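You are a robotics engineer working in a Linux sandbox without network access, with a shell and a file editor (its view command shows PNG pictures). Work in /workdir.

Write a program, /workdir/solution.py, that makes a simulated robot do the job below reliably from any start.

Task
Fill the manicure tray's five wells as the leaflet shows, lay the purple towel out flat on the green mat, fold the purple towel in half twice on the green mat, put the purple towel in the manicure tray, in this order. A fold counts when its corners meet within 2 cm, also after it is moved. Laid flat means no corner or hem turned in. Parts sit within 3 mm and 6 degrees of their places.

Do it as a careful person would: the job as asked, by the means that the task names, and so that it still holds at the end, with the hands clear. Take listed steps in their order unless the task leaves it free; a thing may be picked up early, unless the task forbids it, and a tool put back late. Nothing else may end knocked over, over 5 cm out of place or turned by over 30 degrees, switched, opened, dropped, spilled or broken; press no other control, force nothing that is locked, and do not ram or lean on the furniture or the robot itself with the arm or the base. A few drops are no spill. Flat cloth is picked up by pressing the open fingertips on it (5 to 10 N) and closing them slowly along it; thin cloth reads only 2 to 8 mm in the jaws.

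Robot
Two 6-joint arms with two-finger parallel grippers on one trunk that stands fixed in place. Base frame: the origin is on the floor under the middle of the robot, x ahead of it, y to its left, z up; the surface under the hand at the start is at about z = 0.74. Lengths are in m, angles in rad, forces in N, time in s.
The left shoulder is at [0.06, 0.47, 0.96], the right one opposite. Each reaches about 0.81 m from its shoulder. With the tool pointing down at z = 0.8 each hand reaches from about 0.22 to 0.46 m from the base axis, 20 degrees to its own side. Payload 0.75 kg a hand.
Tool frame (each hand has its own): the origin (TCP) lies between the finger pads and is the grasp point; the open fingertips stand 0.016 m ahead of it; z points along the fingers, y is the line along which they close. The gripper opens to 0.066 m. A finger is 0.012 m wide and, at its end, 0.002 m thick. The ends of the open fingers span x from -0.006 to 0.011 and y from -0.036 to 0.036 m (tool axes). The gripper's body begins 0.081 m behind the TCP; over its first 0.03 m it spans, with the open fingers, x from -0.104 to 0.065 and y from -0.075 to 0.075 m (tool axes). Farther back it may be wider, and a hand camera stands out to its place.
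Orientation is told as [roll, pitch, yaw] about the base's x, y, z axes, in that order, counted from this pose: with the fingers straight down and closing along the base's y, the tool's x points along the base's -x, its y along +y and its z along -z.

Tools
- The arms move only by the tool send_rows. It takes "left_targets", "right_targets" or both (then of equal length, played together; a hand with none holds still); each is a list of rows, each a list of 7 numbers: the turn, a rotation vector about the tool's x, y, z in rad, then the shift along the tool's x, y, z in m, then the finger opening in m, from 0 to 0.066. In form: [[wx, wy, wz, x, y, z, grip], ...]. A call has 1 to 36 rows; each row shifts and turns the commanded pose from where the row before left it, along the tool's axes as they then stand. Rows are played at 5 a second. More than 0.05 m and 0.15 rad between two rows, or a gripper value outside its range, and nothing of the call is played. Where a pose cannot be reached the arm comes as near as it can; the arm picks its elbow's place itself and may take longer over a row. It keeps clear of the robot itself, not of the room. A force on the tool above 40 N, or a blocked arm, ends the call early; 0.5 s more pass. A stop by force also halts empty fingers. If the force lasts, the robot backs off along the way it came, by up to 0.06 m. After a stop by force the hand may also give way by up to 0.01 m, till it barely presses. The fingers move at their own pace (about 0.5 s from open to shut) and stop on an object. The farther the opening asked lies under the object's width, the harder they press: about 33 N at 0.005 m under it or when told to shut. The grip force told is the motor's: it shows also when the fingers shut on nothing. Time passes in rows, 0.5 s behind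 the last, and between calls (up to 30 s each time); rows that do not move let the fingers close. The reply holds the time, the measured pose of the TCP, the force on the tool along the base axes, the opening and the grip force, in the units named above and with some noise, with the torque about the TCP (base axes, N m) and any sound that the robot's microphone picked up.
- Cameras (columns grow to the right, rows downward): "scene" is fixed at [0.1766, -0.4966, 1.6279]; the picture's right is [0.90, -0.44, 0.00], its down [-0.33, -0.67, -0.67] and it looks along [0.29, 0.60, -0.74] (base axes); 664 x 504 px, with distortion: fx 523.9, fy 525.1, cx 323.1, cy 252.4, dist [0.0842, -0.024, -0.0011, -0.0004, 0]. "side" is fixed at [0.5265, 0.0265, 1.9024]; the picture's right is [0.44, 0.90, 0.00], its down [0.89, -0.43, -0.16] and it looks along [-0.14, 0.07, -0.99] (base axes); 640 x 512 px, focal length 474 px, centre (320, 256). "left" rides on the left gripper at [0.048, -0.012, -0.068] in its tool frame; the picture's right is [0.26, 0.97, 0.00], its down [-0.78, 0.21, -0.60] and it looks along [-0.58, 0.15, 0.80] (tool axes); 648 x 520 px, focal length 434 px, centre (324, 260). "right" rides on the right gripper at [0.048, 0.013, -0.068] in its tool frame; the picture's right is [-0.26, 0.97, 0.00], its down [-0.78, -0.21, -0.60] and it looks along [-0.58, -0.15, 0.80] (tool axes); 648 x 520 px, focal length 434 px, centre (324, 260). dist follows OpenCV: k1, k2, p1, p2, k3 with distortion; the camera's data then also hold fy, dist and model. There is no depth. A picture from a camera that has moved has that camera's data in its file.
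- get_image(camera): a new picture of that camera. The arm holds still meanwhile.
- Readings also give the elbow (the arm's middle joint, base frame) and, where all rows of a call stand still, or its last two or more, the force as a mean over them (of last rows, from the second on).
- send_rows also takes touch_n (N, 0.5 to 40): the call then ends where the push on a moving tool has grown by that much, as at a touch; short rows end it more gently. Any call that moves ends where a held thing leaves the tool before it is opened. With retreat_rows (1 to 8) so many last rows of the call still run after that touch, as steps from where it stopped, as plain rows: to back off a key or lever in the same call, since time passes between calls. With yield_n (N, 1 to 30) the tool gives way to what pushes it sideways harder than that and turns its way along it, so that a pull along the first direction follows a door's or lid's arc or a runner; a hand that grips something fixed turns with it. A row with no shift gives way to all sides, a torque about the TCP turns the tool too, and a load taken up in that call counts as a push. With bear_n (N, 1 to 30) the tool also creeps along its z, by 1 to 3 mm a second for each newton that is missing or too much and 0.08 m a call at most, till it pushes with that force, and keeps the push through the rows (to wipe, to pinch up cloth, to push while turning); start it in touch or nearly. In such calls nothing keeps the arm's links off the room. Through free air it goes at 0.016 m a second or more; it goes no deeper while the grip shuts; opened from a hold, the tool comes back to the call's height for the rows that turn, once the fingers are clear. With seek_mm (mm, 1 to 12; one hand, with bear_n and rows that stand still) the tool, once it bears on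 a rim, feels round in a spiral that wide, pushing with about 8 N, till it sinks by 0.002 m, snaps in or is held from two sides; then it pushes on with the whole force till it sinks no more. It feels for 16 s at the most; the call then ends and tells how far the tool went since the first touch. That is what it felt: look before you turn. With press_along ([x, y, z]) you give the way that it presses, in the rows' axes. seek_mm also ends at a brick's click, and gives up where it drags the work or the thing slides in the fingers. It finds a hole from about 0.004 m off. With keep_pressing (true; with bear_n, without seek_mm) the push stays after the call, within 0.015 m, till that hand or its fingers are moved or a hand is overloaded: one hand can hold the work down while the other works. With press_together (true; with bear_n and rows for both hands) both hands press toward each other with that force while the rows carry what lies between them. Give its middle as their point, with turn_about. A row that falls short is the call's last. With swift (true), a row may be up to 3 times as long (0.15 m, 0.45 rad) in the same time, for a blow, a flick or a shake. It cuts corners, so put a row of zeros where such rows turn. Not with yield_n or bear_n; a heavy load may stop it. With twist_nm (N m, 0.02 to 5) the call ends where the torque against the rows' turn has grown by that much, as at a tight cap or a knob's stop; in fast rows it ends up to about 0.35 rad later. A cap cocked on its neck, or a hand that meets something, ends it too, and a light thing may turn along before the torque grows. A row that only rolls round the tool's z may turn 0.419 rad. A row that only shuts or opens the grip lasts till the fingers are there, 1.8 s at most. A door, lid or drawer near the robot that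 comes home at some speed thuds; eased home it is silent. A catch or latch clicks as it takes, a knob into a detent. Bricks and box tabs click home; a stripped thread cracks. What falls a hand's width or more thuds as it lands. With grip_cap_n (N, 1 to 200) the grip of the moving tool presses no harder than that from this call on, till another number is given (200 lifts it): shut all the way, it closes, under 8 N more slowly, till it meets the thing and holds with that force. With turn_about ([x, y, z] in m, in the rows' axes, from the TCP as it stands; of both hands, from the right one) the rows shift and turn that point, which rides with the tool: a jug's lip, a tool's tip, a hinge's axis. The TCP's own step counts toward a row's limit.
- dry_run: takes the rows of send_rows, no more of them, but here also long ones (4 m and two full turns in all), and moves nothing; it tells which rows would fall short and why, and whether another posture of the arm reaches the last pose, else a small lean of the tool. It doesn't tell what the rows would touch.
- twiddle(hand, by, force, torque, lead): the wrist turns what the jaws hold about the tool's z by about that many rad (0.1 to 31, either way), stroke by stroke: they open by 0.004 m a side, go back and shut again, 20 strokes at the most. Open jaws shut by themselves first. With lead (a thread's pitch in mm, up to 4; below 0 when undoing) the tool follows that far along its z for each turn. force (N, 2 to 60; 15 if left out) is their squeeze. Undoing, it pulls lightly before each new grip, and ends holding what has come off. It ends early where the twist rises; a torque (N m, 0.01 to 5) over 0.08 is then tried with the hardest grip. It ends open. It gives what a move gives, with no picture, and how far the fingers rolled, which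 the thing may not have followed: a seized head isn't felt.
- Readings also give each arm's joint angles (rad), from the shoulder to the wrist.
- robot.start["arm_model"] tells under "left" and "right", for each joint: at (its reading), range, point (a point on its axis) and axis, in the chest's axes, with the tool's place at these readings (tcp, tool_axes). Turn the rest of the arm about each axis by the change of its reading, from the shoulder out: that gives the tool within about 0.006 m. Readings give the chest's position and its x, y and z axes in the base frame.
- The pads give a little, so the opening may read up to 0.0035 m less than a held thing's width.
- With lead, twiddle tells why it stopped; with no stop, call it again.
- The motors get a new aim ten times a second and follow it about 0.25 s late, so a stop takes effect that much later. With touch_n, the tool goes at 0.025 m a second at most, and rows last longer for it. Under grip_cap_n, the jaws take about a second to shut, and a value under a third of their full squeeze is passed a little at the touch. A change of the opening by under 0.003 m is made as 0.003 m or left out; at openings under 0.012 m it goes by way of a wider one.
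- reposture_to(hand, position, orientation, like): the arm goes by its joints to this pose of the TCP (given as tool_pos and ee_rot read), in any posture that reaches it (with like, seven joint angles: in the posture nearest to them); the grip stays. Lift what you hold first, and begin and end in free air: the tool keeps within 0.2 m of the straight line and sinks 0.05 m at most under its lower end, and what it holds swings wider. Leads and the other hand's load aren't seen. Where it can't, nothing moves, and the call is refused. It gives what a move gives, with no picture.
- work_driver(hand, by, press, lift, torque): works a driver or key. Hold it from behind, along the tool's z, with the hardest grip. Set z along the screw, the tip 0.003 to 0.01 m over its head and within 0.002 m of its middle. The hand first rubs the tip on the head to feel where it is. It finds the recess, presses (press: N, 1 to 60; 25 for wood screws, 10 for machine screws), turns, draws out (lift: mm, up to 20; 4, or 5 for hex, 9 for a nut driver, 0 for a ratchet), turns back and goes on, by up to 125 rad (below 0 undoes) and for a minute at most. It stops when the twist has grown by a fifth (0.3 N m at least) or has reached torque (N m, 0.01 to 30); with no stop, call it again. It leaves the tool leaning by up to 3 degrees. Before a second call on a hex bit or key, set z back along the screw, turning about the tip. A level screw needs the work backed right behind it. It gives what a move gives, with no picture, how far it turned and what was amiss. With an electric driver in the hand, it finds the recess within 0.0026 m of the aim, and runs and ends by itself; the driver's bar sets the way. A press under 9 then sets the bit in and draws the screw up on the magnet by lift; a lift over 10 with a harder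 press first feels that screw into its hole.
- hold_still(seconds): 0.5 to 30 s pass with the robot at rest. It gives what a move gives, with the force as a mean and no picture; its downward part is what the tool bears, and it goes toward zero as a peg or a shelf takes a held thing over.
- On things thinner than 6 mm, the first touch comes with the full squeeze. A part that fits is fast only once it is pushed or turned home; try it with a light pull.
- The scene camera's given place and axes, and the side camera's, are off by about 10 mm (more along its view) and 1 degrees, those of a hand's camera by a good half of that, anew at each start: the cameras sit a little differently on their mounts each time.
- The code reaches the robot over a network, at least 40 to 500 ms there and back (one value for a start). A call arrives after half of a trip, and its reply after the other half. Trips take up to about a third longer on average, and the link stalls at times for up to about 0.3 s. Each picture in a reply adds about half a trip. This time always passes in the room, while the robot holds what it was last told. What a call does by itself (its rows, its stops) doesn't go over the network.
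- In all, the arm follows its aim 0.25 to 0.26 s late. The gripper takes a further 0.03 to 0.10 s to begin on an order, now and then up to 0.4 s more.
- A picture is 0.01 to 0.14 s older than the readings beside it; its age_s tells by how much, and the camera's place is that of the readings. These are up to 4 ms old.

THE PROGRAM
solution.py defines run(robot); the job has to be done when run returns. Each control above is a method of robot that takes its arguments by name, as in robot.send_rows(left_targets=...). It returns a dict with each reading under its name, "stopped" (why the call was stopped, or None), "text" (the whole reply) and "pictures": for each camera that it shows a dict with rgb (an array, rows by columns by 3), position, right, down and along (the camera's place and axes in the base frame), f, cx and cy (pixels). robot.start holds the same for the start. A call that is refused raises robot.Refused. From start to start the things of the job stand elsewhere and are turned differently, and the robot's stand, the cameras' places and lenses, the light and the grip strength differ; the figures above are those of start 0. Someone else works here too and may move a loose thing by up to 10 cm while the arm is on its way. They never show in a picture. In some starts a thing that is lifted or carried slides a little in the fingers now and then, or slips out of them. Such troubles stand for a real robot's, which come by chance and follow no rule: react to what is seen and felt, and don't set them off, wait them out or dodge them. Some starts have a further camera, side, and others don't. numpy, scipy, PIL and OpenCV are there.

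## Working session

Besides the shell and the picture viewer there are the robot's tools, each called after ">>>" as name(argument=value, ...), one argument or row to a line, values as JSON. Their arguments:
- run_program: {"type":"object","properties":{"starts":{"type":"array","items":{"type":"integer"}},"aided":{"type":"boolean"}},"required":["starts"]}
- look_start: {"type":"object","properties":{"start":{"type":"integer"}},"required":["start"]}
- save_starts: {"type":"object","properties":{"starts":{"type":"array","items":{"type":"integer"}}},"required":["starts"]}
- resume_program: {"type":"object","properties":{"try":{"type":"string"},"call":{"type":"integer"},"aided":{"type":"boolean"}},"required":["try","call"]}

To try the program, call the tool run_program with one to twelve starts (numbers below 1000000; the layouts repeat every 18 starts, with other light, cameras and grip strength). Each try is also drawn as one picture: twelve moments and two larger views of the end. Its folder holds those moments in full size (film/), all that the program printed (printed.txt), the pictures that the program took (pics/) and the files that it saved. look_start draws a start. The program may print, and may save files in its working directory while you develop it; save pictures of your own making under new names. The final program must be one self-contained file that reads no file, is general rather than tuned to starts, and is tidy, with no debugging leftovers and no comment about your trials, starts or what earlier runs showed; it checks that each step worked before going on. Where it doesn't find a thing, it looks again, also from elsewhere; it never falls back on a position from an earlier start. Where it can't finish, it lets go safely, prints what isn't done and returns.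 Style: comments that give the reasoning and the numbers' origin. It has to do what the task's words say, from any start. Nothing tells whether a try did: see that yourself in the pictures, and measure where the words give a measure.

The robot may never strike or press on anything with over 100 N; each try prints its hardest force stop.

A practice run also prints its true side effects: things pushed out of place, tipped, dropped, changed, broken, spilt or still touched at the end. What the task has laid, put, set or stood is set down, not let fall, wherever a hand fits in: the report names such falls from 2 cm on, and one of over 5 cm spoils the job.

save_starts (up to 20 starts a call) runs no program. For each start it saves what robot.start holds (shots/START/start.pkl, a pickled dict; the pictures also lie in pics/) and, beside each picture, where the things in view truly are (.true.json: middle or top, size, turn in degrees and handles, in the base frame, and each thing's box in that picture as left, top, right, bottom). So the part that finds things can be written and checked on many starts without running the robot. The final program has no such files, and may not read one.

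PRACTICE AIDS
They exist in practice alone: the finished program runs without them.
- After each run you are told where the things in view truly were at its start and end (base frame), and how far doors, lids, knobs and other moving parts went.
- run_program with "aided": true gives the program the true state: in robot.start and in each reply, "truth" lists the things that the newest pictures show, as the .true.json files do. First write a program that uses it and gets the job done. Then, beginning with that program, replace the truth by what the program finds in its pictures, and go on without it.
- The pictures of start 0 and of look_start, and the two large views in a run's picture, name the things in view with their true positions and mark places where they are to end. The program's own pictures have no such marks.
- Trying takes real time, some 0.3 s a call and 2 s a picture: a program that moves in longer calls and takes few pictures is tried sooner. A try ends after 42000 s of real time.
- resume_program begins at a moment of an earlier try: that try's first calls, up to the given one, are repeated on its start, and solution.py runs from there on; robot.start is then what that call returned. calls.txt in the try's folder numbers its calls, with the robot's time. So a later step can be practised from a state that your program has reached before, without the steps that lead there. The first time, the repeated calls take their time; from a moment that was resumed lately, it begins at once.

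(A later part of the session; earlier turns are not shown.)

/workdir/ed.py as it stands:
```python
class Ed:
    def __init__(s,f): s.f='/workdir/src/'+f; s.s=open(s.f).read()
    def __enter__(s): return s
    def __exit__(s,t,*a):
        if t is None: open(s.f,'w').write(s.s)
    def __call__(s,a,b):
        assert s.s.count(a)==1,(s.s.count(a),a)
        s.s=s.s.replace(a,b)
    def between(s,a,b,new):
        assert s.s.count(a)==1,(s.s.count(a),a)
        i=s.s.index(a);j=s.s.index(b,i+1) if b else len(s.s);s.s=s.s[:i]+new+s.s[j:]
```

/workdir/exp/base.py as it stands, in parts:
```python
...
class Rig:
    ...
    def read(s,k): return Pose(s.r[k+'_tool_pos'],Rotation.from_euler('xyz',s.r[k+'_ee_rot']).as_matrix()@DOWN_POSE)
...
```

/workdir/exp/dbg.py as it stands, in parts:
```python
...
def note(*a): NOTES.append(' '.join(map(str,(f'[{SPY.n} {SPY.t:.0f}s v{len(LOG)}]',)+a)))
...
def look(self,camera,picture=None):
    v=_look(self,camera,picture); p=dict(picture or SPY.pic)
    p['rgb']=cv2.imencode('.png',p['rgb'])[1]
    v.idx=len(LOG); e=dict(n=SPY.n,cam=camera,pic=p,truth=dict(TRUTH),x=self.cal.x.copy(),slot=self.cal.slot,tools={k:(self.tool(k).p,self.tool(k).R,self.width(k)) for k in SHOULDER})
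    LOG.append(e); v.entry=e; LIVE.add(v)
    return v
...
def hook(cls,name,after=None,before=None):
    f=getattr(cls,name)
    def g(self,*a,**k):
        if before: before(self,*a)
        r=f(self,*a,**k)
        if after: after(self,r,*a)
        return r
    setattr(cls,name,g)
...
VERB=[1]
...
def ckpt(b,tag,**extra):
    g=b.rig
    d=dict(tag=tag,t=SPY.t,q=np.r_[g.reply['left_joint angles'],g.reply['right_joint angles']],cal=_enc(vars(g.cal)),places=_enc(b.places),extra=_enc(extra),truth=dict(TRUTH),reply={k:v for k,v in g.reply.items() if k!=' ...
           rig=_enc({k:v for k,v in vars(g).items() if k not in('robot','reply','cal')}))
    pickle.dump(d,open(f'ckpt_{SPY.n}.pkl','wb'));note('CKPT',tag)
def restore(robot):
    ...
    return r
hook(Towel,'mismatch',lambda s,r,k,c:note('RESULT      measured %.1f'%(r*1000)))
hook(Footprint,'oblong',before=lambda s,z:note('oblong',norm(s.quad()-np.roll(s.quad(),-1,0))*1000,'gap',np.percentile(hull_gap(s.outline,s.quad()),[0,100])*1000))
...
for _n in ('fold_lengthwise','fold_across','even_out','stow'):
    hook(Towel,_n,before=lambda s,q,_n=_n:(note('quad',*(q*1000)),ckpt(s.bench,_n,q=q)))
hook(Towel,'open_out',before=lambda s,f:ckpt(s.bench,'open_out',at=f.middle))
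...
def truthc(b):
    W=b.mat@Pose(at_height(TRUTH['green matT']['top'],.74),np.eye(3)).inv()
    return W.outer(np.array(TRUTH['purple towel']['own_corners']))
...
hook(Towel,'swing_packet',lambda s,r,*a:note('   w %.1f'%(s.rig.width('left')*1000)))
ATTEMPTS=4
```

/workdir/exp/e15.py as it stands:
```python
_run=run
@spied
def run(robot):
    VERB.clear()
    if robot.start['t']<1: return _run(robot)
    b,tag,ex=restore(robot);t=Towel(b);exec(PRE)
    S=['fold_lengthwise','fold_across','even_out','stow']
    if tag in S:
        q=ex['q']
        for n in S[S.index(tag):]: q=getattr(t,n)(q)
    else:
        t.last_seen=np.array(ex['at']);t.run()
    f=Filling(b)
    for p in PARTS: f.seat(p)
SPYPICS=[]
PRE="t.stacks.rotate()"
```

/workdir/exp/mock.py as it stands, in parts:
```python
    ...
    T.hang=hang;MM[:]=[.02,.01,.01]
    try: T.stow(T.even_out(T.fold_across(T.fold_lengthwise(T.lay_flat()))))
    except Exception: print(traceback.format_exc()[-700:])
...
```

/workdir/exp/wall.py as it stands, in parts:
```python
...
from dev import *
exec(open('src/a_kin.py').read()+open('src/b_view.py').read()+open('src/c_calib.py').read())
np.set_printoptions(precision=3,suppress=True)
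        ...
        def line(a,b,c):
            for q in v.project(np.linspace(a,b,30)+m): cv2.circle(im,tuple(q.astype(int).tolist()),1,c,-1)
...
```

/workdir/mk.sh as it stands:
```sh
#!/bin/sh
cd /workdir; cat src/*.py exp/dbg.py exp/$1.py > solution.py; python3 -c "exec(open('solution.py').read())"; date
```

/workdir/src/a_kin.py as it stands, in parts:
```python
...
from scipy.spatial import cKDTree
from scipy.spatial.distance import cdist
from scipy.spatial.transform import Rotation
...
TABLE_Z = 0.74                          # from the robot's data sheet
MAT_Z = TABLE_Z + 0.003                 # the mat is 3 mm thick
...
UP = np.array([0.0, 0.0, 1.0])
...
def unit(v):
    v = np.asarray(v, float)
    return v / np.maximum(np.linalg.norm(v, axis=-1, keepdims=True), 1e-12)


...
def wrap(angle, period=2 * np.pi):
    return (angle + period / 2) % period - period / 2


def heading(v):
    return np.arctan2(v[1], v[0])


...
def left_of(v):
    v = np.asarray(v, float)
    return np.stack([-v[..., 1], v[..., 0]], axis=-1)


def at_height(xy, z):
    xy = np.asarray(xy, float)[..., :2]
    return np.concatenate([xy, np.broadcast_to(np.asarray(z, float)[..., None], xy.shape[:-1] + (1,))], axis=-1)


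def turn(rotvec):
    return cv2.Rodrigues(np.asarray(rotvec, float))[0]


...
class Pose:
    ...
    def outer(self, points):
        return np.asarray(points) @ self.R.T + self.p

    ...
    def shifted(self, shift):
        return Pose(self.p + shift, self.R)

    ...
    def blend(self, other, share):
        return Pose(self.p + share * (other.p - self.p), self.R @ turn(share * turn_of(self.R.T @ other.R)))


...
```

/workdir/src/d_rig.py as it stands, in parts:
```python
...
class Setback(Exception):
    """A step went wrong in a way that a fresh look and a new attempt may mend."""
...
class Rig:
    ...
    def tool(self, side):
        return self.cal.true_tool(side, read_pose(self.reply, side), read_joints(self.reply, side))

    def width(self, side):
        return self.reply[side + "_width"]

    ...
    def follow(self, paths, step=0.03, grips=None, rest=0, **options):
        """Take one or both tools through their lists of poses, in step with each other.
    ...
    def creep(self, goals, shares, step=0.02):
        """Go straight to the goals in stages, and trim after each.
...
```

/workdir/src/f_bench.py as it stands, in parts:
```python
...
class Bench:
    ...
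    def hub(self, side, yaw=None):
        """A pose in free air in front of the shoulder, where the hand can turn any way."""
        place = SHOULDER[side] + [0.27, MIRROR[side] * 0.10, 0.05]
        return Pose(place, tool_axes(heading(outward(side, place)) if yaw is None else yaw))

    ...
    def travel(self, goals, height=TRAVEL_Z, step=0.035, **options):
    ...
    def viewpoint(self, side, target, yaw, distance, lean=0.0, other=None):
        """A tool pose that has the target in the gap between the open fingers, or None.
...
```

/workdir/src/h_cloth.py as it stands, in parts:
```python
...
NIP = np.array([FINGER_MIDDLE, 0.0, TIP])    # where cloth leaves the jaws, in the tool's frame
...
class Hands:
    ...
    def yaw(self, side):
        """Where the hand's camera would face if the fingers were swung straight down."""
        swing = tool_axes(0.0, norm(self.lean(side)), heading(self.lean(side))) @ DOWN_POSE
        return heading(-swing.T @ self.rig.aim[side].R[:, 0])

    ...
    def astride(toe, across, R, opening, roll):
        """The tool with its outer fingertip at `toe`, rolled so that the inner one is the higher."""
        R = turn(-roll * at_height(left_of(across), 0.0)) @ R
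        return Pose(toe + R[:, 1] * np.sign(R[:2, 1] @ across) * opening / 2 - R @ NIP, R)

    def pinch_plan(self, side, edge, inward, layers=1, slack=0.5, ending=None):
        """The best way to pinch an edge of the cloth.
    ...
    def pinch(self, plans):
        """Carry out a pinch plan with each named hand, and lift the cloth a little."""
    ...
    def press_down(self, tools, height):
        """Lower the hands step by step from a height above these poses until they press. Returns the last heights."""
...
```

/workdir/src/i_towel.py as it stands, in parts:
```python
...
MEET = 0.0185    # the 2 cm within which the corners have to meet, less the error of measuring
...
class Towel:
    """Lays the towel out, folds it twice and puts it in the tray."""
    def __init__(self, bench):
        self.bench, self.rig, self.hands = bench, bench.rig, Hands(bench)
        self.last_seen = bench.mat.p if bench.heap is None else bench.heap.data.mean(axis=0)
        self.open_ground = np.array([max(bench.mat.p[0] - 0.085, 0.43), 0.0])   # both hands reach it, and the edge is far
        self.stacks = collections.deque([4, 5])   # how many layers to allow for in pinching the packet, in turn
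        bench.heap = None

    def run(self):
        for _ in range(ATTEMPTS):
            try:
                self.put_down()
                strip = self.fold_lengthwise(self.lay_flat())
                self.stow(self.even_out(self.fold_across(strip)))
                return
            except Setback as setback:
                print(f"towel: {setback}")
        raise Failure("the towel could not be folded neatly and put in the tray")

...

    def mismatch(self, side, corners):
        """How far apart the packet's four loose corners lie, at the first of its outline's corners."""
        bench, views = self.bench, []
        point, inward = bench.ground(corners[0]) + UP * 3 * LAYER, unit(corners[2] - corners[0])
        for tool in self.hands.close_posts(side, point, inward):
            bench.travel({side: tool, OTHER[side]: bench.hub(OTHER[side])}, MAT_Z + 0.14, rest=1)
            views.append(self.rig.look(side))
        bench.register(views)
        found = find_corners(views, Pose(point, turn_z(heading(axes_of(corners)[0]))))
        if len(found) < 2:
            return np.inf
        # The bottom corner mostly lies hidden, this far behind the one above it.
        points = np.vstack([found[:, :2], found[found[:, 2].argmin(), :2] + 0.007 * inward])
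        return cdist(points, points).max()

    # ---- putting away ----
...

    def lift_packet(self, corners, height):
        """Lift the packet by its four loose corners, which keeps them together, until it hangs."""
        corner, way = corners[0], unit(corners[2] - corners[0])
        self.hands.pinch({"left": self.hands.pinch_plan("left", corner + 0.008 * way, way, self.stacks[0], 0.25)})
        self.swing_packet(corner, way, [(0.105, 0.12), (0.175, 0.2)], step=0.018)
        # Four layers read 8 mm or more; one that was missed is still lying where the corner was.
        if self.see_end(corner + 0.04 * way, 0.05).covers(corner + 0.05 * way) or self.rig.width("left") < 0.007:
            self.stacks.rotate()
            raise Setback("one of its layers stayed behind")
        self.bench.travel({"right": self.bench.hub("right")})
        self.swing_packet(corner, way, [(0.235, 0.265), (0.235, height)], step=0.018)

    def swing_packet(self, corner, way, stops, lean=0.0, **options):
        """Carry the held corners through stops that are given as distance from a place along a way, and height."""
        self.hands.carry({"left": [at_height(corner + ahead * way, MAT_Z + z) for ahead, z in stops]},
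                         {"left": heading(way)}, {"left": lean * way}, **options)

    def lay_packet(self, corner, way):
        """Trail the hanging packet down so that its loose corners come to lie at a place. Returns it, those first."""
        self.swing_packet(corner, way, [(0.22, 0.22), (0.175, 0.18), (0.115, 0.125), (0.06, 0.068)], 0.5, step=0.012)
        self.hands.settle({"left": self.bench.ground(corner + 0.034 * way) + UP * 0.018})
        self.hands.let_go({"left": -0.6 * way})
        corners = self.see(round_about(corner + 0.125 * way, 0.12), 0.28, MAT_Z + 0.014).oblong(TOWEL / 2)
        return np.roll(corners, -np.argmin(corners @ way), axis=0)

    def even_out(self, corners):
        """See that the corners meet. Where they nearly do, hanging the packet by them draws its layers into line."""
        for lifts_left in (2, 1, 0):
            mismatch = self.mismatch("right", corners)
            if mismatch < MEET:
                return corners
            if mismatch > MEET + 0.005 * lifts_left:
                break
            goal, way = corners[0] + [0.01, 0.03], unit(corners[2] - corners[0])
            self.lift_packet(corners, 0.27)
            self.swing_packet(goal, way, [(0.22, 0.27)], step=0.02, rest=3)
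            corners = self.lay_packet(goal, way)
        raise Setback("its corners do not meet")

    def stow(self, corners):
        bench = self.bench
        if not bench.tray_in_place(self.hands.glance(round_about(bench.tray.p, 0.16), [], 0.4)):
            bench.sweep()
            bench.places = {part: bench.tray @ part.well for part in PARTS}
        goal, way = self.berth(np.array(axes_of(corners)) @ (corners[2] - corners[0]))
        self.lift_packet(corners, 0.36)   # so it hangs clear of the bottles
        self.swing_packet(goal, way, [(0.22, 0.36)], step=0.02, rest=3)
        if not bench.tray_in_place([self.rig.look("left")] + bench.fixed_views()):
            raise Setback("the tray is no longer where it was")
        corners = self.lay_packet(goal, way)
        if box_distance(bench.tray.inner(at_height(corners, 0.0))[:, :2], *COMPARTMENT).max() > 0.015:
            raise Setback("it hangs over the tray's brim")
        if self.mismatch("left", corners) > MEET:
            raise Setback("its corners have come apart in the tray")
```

```bash
cd /workdir && cat > exp/e16.py <<'E'
@spied
def run(robot):
    VERB.clear()
    b,tag,ex=restore(robot);t=Towel(b);h=t.hands;rig=b.rig;q=ex['q'];k='left'
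    c,way=q[0],unit(q[2]-q[0])
    def say(tag):
        rig.look('right');D=(truthc(b)[TRUTH['order']]-at_height(c,.74))*1000;D[:,:2]=D[:,:2]@np.array([way,left_of(way)]).T
        n=(rig.tool(k).outer(NIP)-at_height(c,.74))*1000
        note(tag,'w%.1f'%(rig.width(k)*1000),'nip %d,%d,%d'%(n[:2]@way,n[:2]@left_of(way),n[2]),'F',rig.reply[k+'_contact_force'],*[','.join('%d'%round(x) for x in d) for d in D])
    plan=h.pinch_plan(k,c+OFF*way,way,4,.25);o=plan.opening
    R=turn(.012/o*at_height(left_of(plan.across),0.))@plan.wide.R;pin=c+(OFF+.05)*way
    T=[h.astride(at_height(pin+plan.across*(d-w*o),MAT_Z+rise),plan.across,R,w*o,roll) for w,d,rise,roll in ST]
    post=b.viewpoint('right',at_height(c+.04*way,MAT_Z+.01),heading(way)+.9,.26,.6,T[0])
    b.travel({k:T[0].shifted(UP*.09),'right':post or b.hub('right')},TABLE_Z+.16,grips={k:o});rig.creep({k:T[0].shifted(UP*.03)},[.5,1.]);z=h.press_down({k:T[0]},.03)[k];say('down')
    for s in (.33,.66,1.):
        rig.follow({k:[T[0].blend(T[1],s).shifted(UP*z)]},.002,grips={k:o*(1-s)},grip_cap_n=200,rest=3*(s==1));say('%.2f'%s)
    h.holding[k]=wrap(h.yaw(k)-heading(plan.across));rig.trim[k][:]=0
    rig.follow({k:[T[1].shifted(UP*.045)]},.012);say('up')
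    t.swing_packet(c,way,[(.105,.12)],step=.018);say('one')
SPYPICS=[]
OFF=.016;ST=((1,0,0,.1875),(0,0,.0072,.28))
E
./mk.sh e16
```

```text
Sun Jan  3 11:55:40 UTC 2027
```

>>> resume_program(
  try="043_start31",
  call=516,
  aided=true,
)

```text
start 31: the program ran to its end; ended at 1008 s after 12 calls; force stops 0; side effects: man towel is still touched; picture: runs/061_start31/film.png
truly, at the start (base frame, m): manicure tray middle [0.521, 0.48, 0.751], turned -82.0 degrees; red polish bottle middle [0.27, 0.36, 0.775], turned 84.0 degrees; remover bottle middle [0.325, 0.565, 0.789], turned 120.0 degrees; cuticle cream jar middle [0.282, 0.463, 0.76], turned 67.0 degrees; pink polish bottle middle [0.278, -0.228, 0.775], turned 115.0 degrees; nail buffer block middle [0.346, -0.292, 0.785], turned 177.0 degrees; purple towel middle [0.545, -0.335, 0.763], its own corners [[0.472, -0.248, 0.743], [0.511, -0.378, 0.742], [0.634, -0.431, 0.743], [0.551, -0.276, 0.775]], 26% lying open; green mat top [0.461, 0.07, 0.743], turned 90.0 degrees; manicure tray top [0.516, 0.511, 0.746], turned 8.0 degrees
truly, at the end (base frame, m): manicure tray middle [0.519, 0.48, 0.751], turned -82.0 degrees; red polish bottle middle [0.477, 0.371, 0.783], turned -172.0 degrees; remover bottle middle [0.631, 0.391, 0.797], turned -173.0 degrees; cuticle cream jar middle [0.525, 0.377, 0.775], turned 75.0 degrees; pink polish bottle middle [0.43, 0.364, 0.783], turned -172.0 degrees; nail buffer block middle [0.583, 0.384, 0.793], turned 8.0 degrees; purple towel middle [0.39, -0.021, 0.756], its own corners [[0.338, -0.085, 0.781], [0.353, -0.096, 0.748], [0.337, -0.087, 0.766], [0.349, -0.098, 0.77]], 25% lying open; green mat top [0.461, 0.07,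 0.743], turned 90.0 degrees; manicure tray top [0.515, 0.511, 0.746], turned 8.0 degrees; white round bead middle [0.456, -0.54, 0.753], turned -90.0 degrees; purple round bead middle [0.406, -0.59, 0.753], turned -90.0 degrees; gold flat bead middle [0.506, -0.54, 0.75], turned -90.0 degrees; black round bead middle [0.456, -0.59, 0.753], turned -90.0 degrees; red round bead middle [0.506, -0.59, 0.753], turned -90.0 degrees; charm pin middle [0.476, -0.69, 0.813], turned -90.0 degrees
back(f"the move was stopped: {self.reply['stopped']}")
<run_path>.Setback: the move was stopped: stopped in row 6 (left hand): the held thing left the tool; the commanded pose is now the measured one

[12 1007s v4] end real 33 cpu 1 MB 132
```

```bash
cd /workdir; cut -c1-220 runs/$(ls runs | tail -1)/notes.txt; cat zoom.py | head -20; cat nip.py
```

```text
[0 0s v0] restored even_out 990.0 990.2 0.0020000000000000018
[9 1002s v3] down w65.5 nip 30,-4,11 F [-1.3, -1.3, 12.7] 11,-7,6 5,3,13 5,-9,16 24,-1,25
[11 1004s v4] 0.33 w41.9 nip 34,-5,10 F [3.3, -17.7, 8.7] 15,-10,5 14,0,18 13,-12,17 20,-1,28
[12 1007s v4] !! send_rows stopped in row 6 (left hand): the held thing left the tool; the commanded pose is now the measured one {'stopped in row 6 (left hand)': 'the held thing left the tool; the commanded pose is now 
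[12 1007s v4] Traceback (most recent call last):
  File "solution.py", line 2627, in run
    try: f(SPY)
         ~^^^^^
  File "solution.py", line 2767, in run
    rig.follow({k:[T[0].blend(T[1],s).shifted(UP*z)]},.002,grips={k:o*(1-s)},grip_cap_n=200,rest=3*(s==1));say('%.2f'%s)
    ~~~~~~~~~~^^^^^^^^^^^^^^^^^^^^^^^^^^^^^^^^^^^^^^^^^^^^^^^^^^^^^^^^^^^^^^^^^^^^^^^^^^^^^^^^^^^^^^^^^^^^
  File "solution.py", line 2644, in g
    r=f(self,*a,**k)
  File "solution.py", line 799, in follow
    self._play(rows, options)
    ~~~~~~~~~~^^^^^^^^^^^^^^^
  File "solution.py", line 817, in _play
    raise Setback(f"the move was stopped: {self.reply['stopped']}")
<run_path>.Setback: the move was stopped: stopped in row 6 (left hand): the held thing left the tool; the commanded pose is now the measured one

[12 1007s v4] end real 33 cpu 1 MB 132
"""zoom.py cols halfsize_m run idx:corner ... : crops round true corners"""
import sys,os
from dev import *
G={};exec(lib(),G);globals().update({k:v for k,v in G.items() if k[:2]!='__'})
ims=[];lab=[];H=float(sys.argv[2]);S=int(os.environ.get('S',400))
for a in sys.argv[3:]:
    if '_' in a: V=views_of(a.replace('_','_start'),G);r=a;continue
    i,k=map(int,a.split(':'));v=V[i];C=np.array(v.e['truth']['purple towel']['own_corners'])
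    c=v.project(C[k:k+1])[0];h=H/v.pixel_size(C[k]);s=S/2/h
    M=np.array([[s,0,S/2-s*c[0]],[0,s,S/2-s*c[1]]]);im=cv2.warpAffine(v.bgr,M,(S,S),flags=cv2.INTER_CUBIC)
    im=(255*(im/255.)**.75).astype(np.uint8)
    for j,q in enumerate(v.project(C)*s+M[:,2]): dots(im,q,(0,255,0),2)
    for pts,col in v.e.get('pts',[]):
        if len(pts)<10: dots(im,v.project(np.array(pts))*s+M[:,2],col,2)
    ims.append(im);lab.append(f'{r} {i}')
mont(ims,int(sys.argv[1]),'v/m.png',1,lab)
"""nip.py cols run idx..: crop round the fingertips"""
import sys,os
from show import *
ims=[];lab=[]
for a in sys.argv[2:]:
    if '_' in a: V=views_of(a.replace('_','_start'),G);r=a;continue
    v=V[int(a)];im=draw(v);p,R,w=v.e['tools'][v.e['cam']];u=v.project(Pose(p,R).outer(NIP)).astype(int)
    ims.append((255*(im[max(0,u[1]-150):u[1]+150,max(0,u[0]-170):u[0]+170]/255)**.75).astype(np.uint8));lab.append(f'{r} {a}')
mont(ims,int(sys.argv[1]),'v/m.png',1,lab)
```

```bash
cd /workdir && S=600 python3 zoom.py 2 0.06 061_31 2:1 3:1
```

```text
(no output)
```

View /workdir/v/m.png

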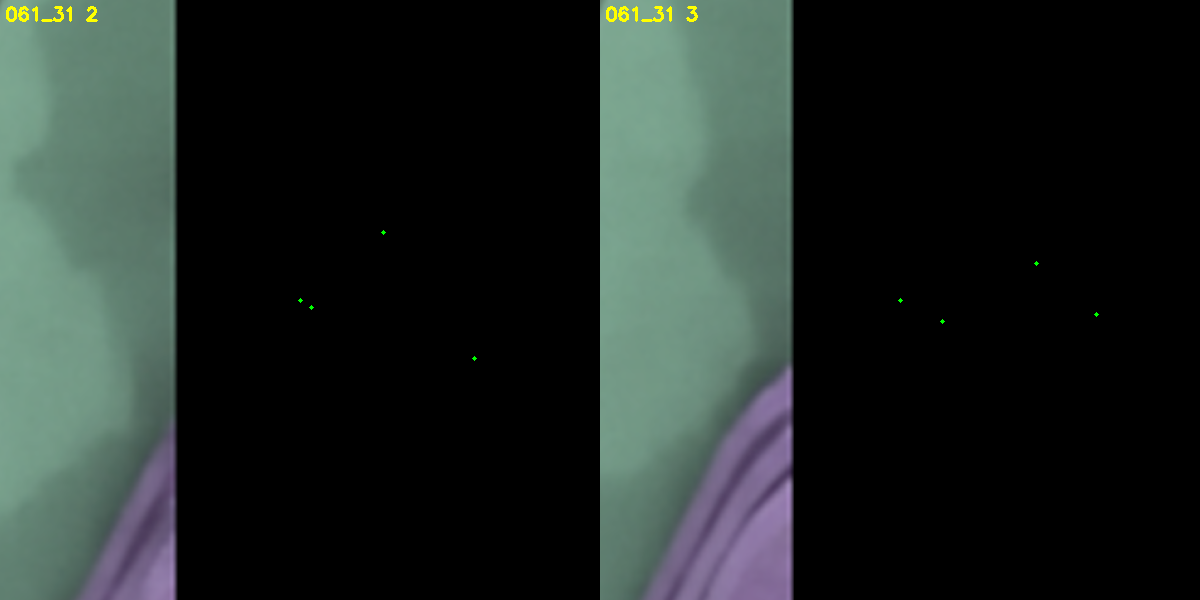

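```bash
cd /workdir && cat > exp/e16.py <<'E'
@spied
def run(robot):
    VERB.clear()
    L=open('/workdir/queue.txt').read().strip().split('\n');open('/workdir/queue.txt','w').write('\n'.join(L[1:]));note('VAR',L[0]);OFF,ST=eval(L[0])
    b,tag,ex=restore(robot);t=Towel(b);h=t.hands;rig=b.rig;q=ex['q'];k='left'
    c,way=q[0],unit(q[2]-q[0])
    def say(tag):
        rig.look('right');D=(truthc(b)[TRUTH['order']]-at_height(c,.74))*1000;D[:,:2]=D[:,:2]@np.array([way,left_of(way)]).T
        n=(rig.tool(k).outer(NIP)-at_height(c,.74))*1000
        note(tag,'w%.1f'%(rig.width(k)*1000),'nip %d,%d,%d'%(n[:2]@way,n[:2]@left_of(way),n[2]),'F',rig.reply[k+'_contact_force'],*[','.join('%d'%round(x) for x in d) for d in D])
    plan=h.pinch_plan(k,c+OFF*way,way,4,.25);o=plan.opening
    R=turn(.012/o*at_height(left_of(plan.across),0.))@plan.wide.R;pin=c+(OFF+.05)*way;note('off',wrap(heading(plan.across)-heading(way)),R[2])
    T=[h.astride(at_height(pin+plan.across*(d-w*o),MAT_Z+rise),plan.across,R,w*o,roll) for w,d,rise,roll in ST]
    b.travel({k:T[0].shifted(UP*.09),'right':b.hub('right')},TABLE_Z+.16,grips={k:o});rig.creep({k:T[0].shifted(UP*.03)},[.5,1.]);z=h.press_down({k:T[0]},.03)[k];say('down')
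    rig.follow({k:[x.shifted(UP*z) for x in T[1:]]},.002,grips={k:0},grip_cap_n=200,rest=3);say('shut')
    h.holding[k]=wrap(h.yaw(k)-heading(plan.across));rig.trim[k][:]=0
    rig.follow({k:[T[-1].shifted(UP*.045)]},.012)
    t.swing_packet(c,way,[(.105,.12)],step=.018);say('one')
SPYPICS=[]
E
cat > queue.txt <<'E'
.016,((1,0,0,.1875),(0,0,.0072,.28))
.008,((1,0,0,.1875),(0,0,.002,.28))
.012,((1,0,0,.1875),(0,0,.004,.5))
E
./mk.sh e16
```

```text
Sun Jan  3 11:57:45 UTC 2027
```

>>> resume_program(
  try="043_start31",
  call=516,
  aided=true,
)

```text
start 31: the program ran to its end; ended at 1012 s after 14 calls; force stops 0; side effects: man towel is still touched; picture: runs/062_start31/film.png
truly, at the start (base frame, m): manicure tray middle [0.521, 0.48, 0.751], turned -82.0 degrees; red polish bottle middle [0.27, 0.36, 0.775], turned 84.0 degrees; remover bottle middle [0.325, 0.565, 0.789], turned 120.0 degrees; cuticle cream jar middle [0.282, 0.463, 0.76], turned 67.0 degrees; pink polish bottle middle [0.278, -0.228, 0.775], turned 115.0 degrees; nail buffer block middle [0.346, -0.292, 0.785], turned 177.0 degrees; purple towel middle [0.545, -0.335, 0.763], its own corners [[0.472, -0.248, 0.743], [0.511, -0.378, 0.742], [0.634, -0.431, 0.743], [0.551, -0.276, 0.775]], 26% lying open; green mat top [0.461, 0.07, 0.743], turned 90.0 degrees; manicure tray top [0.516, 0.511, 0.746], turned 8.0 degrees
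truly, at the end (base frame, m): manicure tray middle [0.519, 0.48, 0.751], turned -82.0 degrees; red polish bottle middle [0.477, 0.371, 0.783], turned -172.0 degrees; remover bottle middle [0.631, 0.391, 0.797], turned -173.0 degrees; cuticle cream jar middle [0.525, 0.377, 0.775], turned 75.0 degrees; pink polish bottle middle [0.43, 0.364, 0.783], turned -172.0 degrees; nail buffer block middle [0.583, 0.384, 0.793], turned 8.0 degrees; purple towel middle [0.398, 0.003, 0.784], its own corners [[0.38, -0.023, 0.88], [0.381, -0.034, 0.841], [0.375, -0.026, 0.863], [0.387, -0.036, 0.862]], 18% lying open; green mat top [0.461, 0.07, 0.743], turned 90.0 degrees; manicure tray top [0.515, 0.511, 0.746], turned 8.0 degrees; white round bead middle [0.456, -0.54, 0.753], turned -90.0 degrees; purple round bead middle [0.406, -0.59, 0.753], turned -90.0 degrees; gold flat bead middle [0.506, -0.54, 0.75], turned -90.0 degrees; black round bead middle [0.456, -0.59, 0.753], turned -90.0 degrees; red round bead middle [0.506, -0.59, 0.753], turned -90.0 degrees; charm pin middle [0.476, -0.69, 0.813], turned -90.0 degrees; manicure tray leaflet middle [0.794, 0.125, 0.873], turned -88.0 degrees
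[14 1011s v5] end real 53 cpu 1 MB 132
```

>>> resume_program(
  try="043_start31",
  call=516,
  aided=true,
)

```text
start 31: the program ran to its end; ended at 1012 s after 14 calls; force stops 0; side effects: man towel is still touched; picture: runs/063_start31/film.png
truly, at the start (base frame, m): manicure tray middle [0.521, 0.48, 0.751], turned -82.0 degrees; red polish bottle middle [0.27, 0.36, 0.775], turned 84.0 degrees; remover bottle middle [0.325, 0.565, 0.789], turned 120.0 degrees; cuticle cream jar middle [0.282, 0.463, 0.76], turned 67.0 degrees; pink polish bottle middle [0.278, -0.228, 0.775], turned 115.0 degrees; nail buffer block middle [0.346, -0.292, 0.785], turned 177.0 degrees; purple towel middle [0.545, -0.335, 0.763], its own corners [[0.472, -0.248, 0.743], [0.511, -0.378, 0.742], [0.634, -0.431, 0.743], [0.551, -0.276, 0.775]], 26% lying open; green mat top [0.461, 0.07, 0.743], turned 90.0 degrees; manicure tray top [0.516, 0.511, 0.746], turned 8.0 degrees
truly, at the end (base frame, m): manicure tray middle [0.519, 0.48, 0.751], turned -82.0 degrees; red polish bottle middle [0.477, 0.371, 0.783], turned -172.0 degrees; remover bottle middle [0.631, 0.391, 0.797], turned -173.0 degrees; cuticle cream jar middle [0.525, 0.377, 0.775], turned 75.0 degrees; pink polish bottle middle [0.43, 0.364, 0.783], turned -172.0 degrees; nail buffer block middle [0.583, 0.384, 0.793], turned 8.0 degrees; purple towel middle [0.396, 0.006, 0.78], its own corners [[0.386, -0.025, 0.869], [0.378, -0.028, 0.841], [0.374, -0.023, 0.854], [0.384, -0.032, 0.853]], 19% lying open; green mat top [0.461, 0.07, 0.743], turned 90.0 degrees; manicure tray top [0.515, 0.511, 0.746], turned 8.0 degrees; white round bead middle [0.456, -0.54, 0.753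], turned -90.0 degrees; purple round bead middle [0.406, -0.59, 0.753], turned -90.0 degrees; gold flat bead middle [0.506, -0.54, 0.75], turned -90.0 degrees; black round bead middle [0.456, -0.59, 0.753], turned -90.0 degrees; red round bead middle [0.506, -0.59, 0.753], turned -90.0 degrees; charm pin middle [0.476, -0.69, 0.813], turned -90.0 degrees; manicure tray leaflet middle [0.794, 0.125, 0.873], turned -88.0 degrees
[14 1011s v5] end real 56 cpu 1 MB 133
```

>>> resume_program(
  try="043_start31",
  call=516,
  aided=true,
)

```text
start 31: the program ran to its end; ended at 1011 s after 14 calls; force stops 0; side effects: man towel is still touched; picture: runs/064_start31/film.png
truly, at the start (base frame, m): manicure tray middle [0.521, 0.48, 0.751], turned -82.0 degrees; red polish bottle middle [0.27, 0.36, 0.775], turned 84.0 degrees; remover bottle middle [0.325, 0.565, 0.789], turned 120.0 degrees; cuticle cream jar middle [0.282, 0.463, 0.76], turned 67.0 degrees; pink polish bottle middle [0.278, -0.228, 0.775], turned 115.0 degrees; nail buffer block middle [0.346, -0.292, 0.785], turned 177.0 degrees; purple towel middle [0.545, -0.335, 0.763], its own corners [[0.472, -0.248, 0.743], [0.511, -0.378, 0.742], [0.634, -0.431, 0.743], [0.551, -0.276, 0.775]], 26% lying open; green mat top [0.461, 0.07, 0.743], turned 90.0 degrees; manicure tray top [0.516, 0.511, 0.746], turned 8.0 degrees
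truly, at the end (base frame, m): manicure tray middle [0.519, 0.48, 0.751], turned -82.0 degrees; red polish bottle middle [0.477, 0.371, 0.783], turned -172.0 degrees; remover bottle middle [0.631, 0.391, 0.797], turned -173.0 degrees; cuticle cream jar middle [0.525, 0.377, 0.775], turned 75.0 degrees; pink polish bottle middle [0.43, 0.364, 0.783], turned -172.0 degrees; nail buffer block middle [0.583, 0.384, 0.793], turned 8.0 degrees; purple towel middle [0.393, -0.002, 0.776], its own corners [[0.385, -0.025, 0.877], [0.319, -0.106, 0.746], [0.377, -0.025, 0.854], [0.386, -0.035, 0.854]], 25% lying open; green mat top [0.461, 0.07, 0.743], turned 90.0 degrees; manicure tray top [0.515, 0.511, 0.746], turned 8.0 degrees; white round bead middle [0.456, -0.54, 0.753], turned -90.0 degrees; purple round bead middle [0.406, -0.59, 0.753], turned -90.0 degrees; gold flat bead middle [0.506, -0.54, 0.75], turned -90.0 degrees; black round bead middle [0.456, -0.59, 0.753], turned -90.0 degrees; red round bead middle [0.506, -0.59, 0.753], turned -90.0 degrees; charm pin middle [0.476, -0.69, 0.813], turned -90.0 degrees; manicure tray leaflet middle [0.794, 0.125, 0.873], turned -88.0 degrees
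[14 1011s v5] end real 63 cpu 1 MB 132
```

```bash
cd /workdir; for d in $(ls runs | tail -3) 047_start31; do grep -v "restored\|end real" runs/$d/notes.txt | cut -c1-200; done
```

```text
[0 0s v0] VAR .016,((1,0,0,.1875),(0,0,.0072,.28))
[2 0s v2] off 0.0 [-0.4 -0.  -0.9]
[9 1002s v3] down w65.5 nip 30,-4,11 F [-1.3, -1.3, 12.7] 11,-7,6 5,3,13 5,-9,16 24,-1,25
[11 1007s v4] shut w9.9 nip 54,-6,13 F [3.7, -16.3, 8.6] 50,-16,9 47,2,27 45,-13,31 47,6,44
[13 1011s v4]    w 9.0
[14 1011s v5] one w9.0 nip 110,2,104 F [0.0, -0.8, -5.4] 103,-3,101 106,6,123 105,-9,122 111,4,140
[0 0s v0] VAR .008,((1,0,0,.1875),(0,0,.002,.28))
[2 0s v2] off 0.0 [-0.4  0.  -0.9]
[9 1002s v3] down w65.1 nip 24,-2,12 F [-5.9, 14.5, 16.3] 13,-3,6 8,7,13 7,-6,16 25,3,25
[11 1007s v4] shut w9.5 nip 42,-6,13 F [2.5, -15.8, 12.0] 39,-9,10 38,2,19 37,-11,24 40,-2,40
[13 1011s v4]    w 9.0
[14 1011s v5] one w9.0 nip 110,3,103 F [4.7, -8.7, -4.1] 106,3,101 108,9,114 107,-4,113 113,-2,129
[0 0s v0] VAR .012,((1,0,0,.1875),(0,0,.004,.5))
[2 0s v2] off 0.0 [-0.4  0.  -0.9]
[9 1002s v3] down w64.9 nip 27,-2,12 F [-8.2, 19.4, 19.0] 11,-5,6 6,4,13 5,-9,16 23,0,25
[11 1007s v4] shut w9.5 nip 47,-5,12 F [-4.4, 8.2, 13.3] 37,-13,8 43,-1,17 38,-13,21 41,4,42
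[13 1011s v4]    w 7.9
[14 1011s v5] one w7.9 nip 111,3,103 F [8.3, -12.0, -4.1] 8,7,6 108,5,114 105,-8,114 113,-1,137
[2 0s v2] quad [ 319.9 -123.9] [ 472.4 -112. ] [462.4  82.3] [310.8  79.8]
[2 0s v2] CKPT even_out
[10 1005s v3]    down l w64.3 nip[ 335 -107   15] miss[  0   3 -16] 332,-97,27 330,-109,6 319,-108,12 329,-117,16 open 0.27 top 37
[12 1012s v4]    shut l w8.6 nip[345 -93  14] miss[  9  16 -15] 338,-86,40 347,-93,11 334,-85,26 337,-96,46 open 0.25 top 46
[14 1014s v5]    up l w8.4 nip[352 -71  38] miss[ 1 -4 17] 346,-65,63 354,-70,34 341,-64,50 345,-76,69 open 0.24 top 69
[16 1020s v5]    dangling l w8.3 nip[456 119 272] miss[-1 -1  1] 
[20 1029s v6]    laid l w8.1 nip[351 -36  21] miss[-2  0 -1] 351,-38,46 353,-33,15 343,-34,35 352,-51,49 open 0.23 top 49
[21 1030s v6]    open l w26.2 nip[349 -37  20] miss[0 1 0] 
[26 1040s v8] footprint 0.0280 431,143:100 340,-69:115 296,89:118 471,-31:120 | 338,-53,25 339,-46,6 323,-54,8 339,-66,12 open 0.25 top 41
[33 1056s v11] inspect {'right': array([330.2, -76. ])} 338,-53,25 339,-46,6 323,-54,8 339,-66,12 open 0.25 top 41
[33 1056s v11] RESULT even A 17,4 B 2,13 B-A 5,-11 SPREAD 20 | 14,21,6 -4,16,8 9,1,12 11,14,25 | 148,-3 149,195 0,181 turn 12
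```

```bash
cd /workdir && python3 - <<'E'
from ed import Ed
with Ed('i_towel.py') as r:
    r('''        self.stacks = collections.deque([4, 5])   # how many layers to allow for in pinching the packet, in turn
''','')
    r('''    def mismatch(self, side, corners):
        """How far apart the packet's four loose corners lie, at the first of its outline's corners."""''',
'''    def loose_corners(self, side, corners):
        """Where the towel's own four corners lie, near the first corner of the packet's outline."""''')
    r('''            return np.inf
        # The bottom corner mostly lies hidden, this far behind the one above it.
        points = np.vstack([found[:, :2], found[found[:, 2].argmin(), :2] + 0.007 * inward])
        return cdist(points, points).max()
''','''            raise Setback("its corners cannot be made out")
        # The bottom corner mostly lies hidden, this far behind the one above it.
        return np.vstack([found[:, :2], found[found[:, 2].argmin(), :2] + 0.007 * inward])
''')
    r.between('    def lift_packet(','    def swing_packet','''    def lift_packet(self, corners, loose, height):
        """Lift the packet by its four loose corners, which keeps them together, until it hangs."""
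        way, middle = unit(corners[2] - corners[0]), loose.mean(axis=0)
        corner = middle + way * ((loose - middle) @ way).min()
        self.hands.pinch({"left": self.hands.pinch_plan("left", corner + 0.009 * way, way, 4, 0.25)})
        self.swing_packet(corner, way, [(0.105, 0.12), (0.175, 0.2), (0.235, 0.265), (0.235, height)], step=0.018)
        if self.rig.width("left") < 0.0077:   # each layer reads about 2.3 mm
            raise Setback("not all of its layers are in the fingers")

''')
    r.between('    def even_out(','        bench = self.bench\n        if not bench.tray_in','''    def even_out(self, corners):
        """See that the corners meet. Where they nearly do, hanging the packet by them draws its layers into line."""
        for lifts_left in (2, 1, 0):
            loose = self.loose_corners("right", corners)
            if pdist(loose).max() < MEET:
                return corners, loose
            if pdist(loose).max() > MEET + 0.005 * lifts_left:
                break
            goal, way = corners[0] + [0.0, 0.05], unit(corners[2] - corners[0])
            self.lift_packet(corners, loose, 0.27)
            self.swing_packet(goal, way, [(0.22, 0.27)], step=0.02, rest=3)
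            corners = self.lay_packet(goal, way)
        raise Setback("its corners do not meet")

    def stow(self, corners, loose):
''')
    r('self.lift_packet(corners, 0.36)','self.lift_packet(corners, loose, 0.36)')
    r('if self.mismatch("left", corners) > MEET','if pdist(self.loose_corners("left", corners)).max() > MEET')
    r('self.stow(self.even_out(','self.stow(*self.even_out(')
with Ed('a_kin.py') as r: r('import cdist','import cdist, pdist')
s=open('exp/dbg.py').read()
s=s.replace("hook(Towel,'mismatch',lambda s,r,k,c:note('RESULT      measured %.1f'%(r*1000)))","hook(Towel,'loose_corners',lambda s,r,k,c:note('RESULT      measured %.1f'%(pdist(r).max()*1000)))")
s=s.replace("before=lambda s,q,_n=_n:(note('quad',*(q*1000)),ckpt(s.bench,_n,q=q)))","before=lambda s,q,*a,_n=_n:(note('quad',*(q*1000)),ckpt(s.bench,_n,q=(q,*a) if a else q)))")
open('exp/dbg.py','w').write(s)
s=open('exp/e15.py').read().replace("q=getattr(t,n)(q)","q=getattr(t,n)(*(q if n=='stow' else [q]))").replace('t.stacks.rotate()','');open('exp/e15.py','w').write(s)
s=open('exp/mock.py').read().replace("T.stow(T.even","T.stow(*T.even");open('exp/mock.py','w').write(s)
E
S="2 9" python3 - < exp/mock.py; sed -i 's/^ATTEMPTS=4/ATTEMPTS=3/' exp/dbg.py; ./mk.sh e15
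```

```text
start 2 0.561 0.07 t 401 cpu 17
start 9 0.511 0.07 t 409 cpu 21
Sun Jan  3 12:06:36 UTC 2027
```

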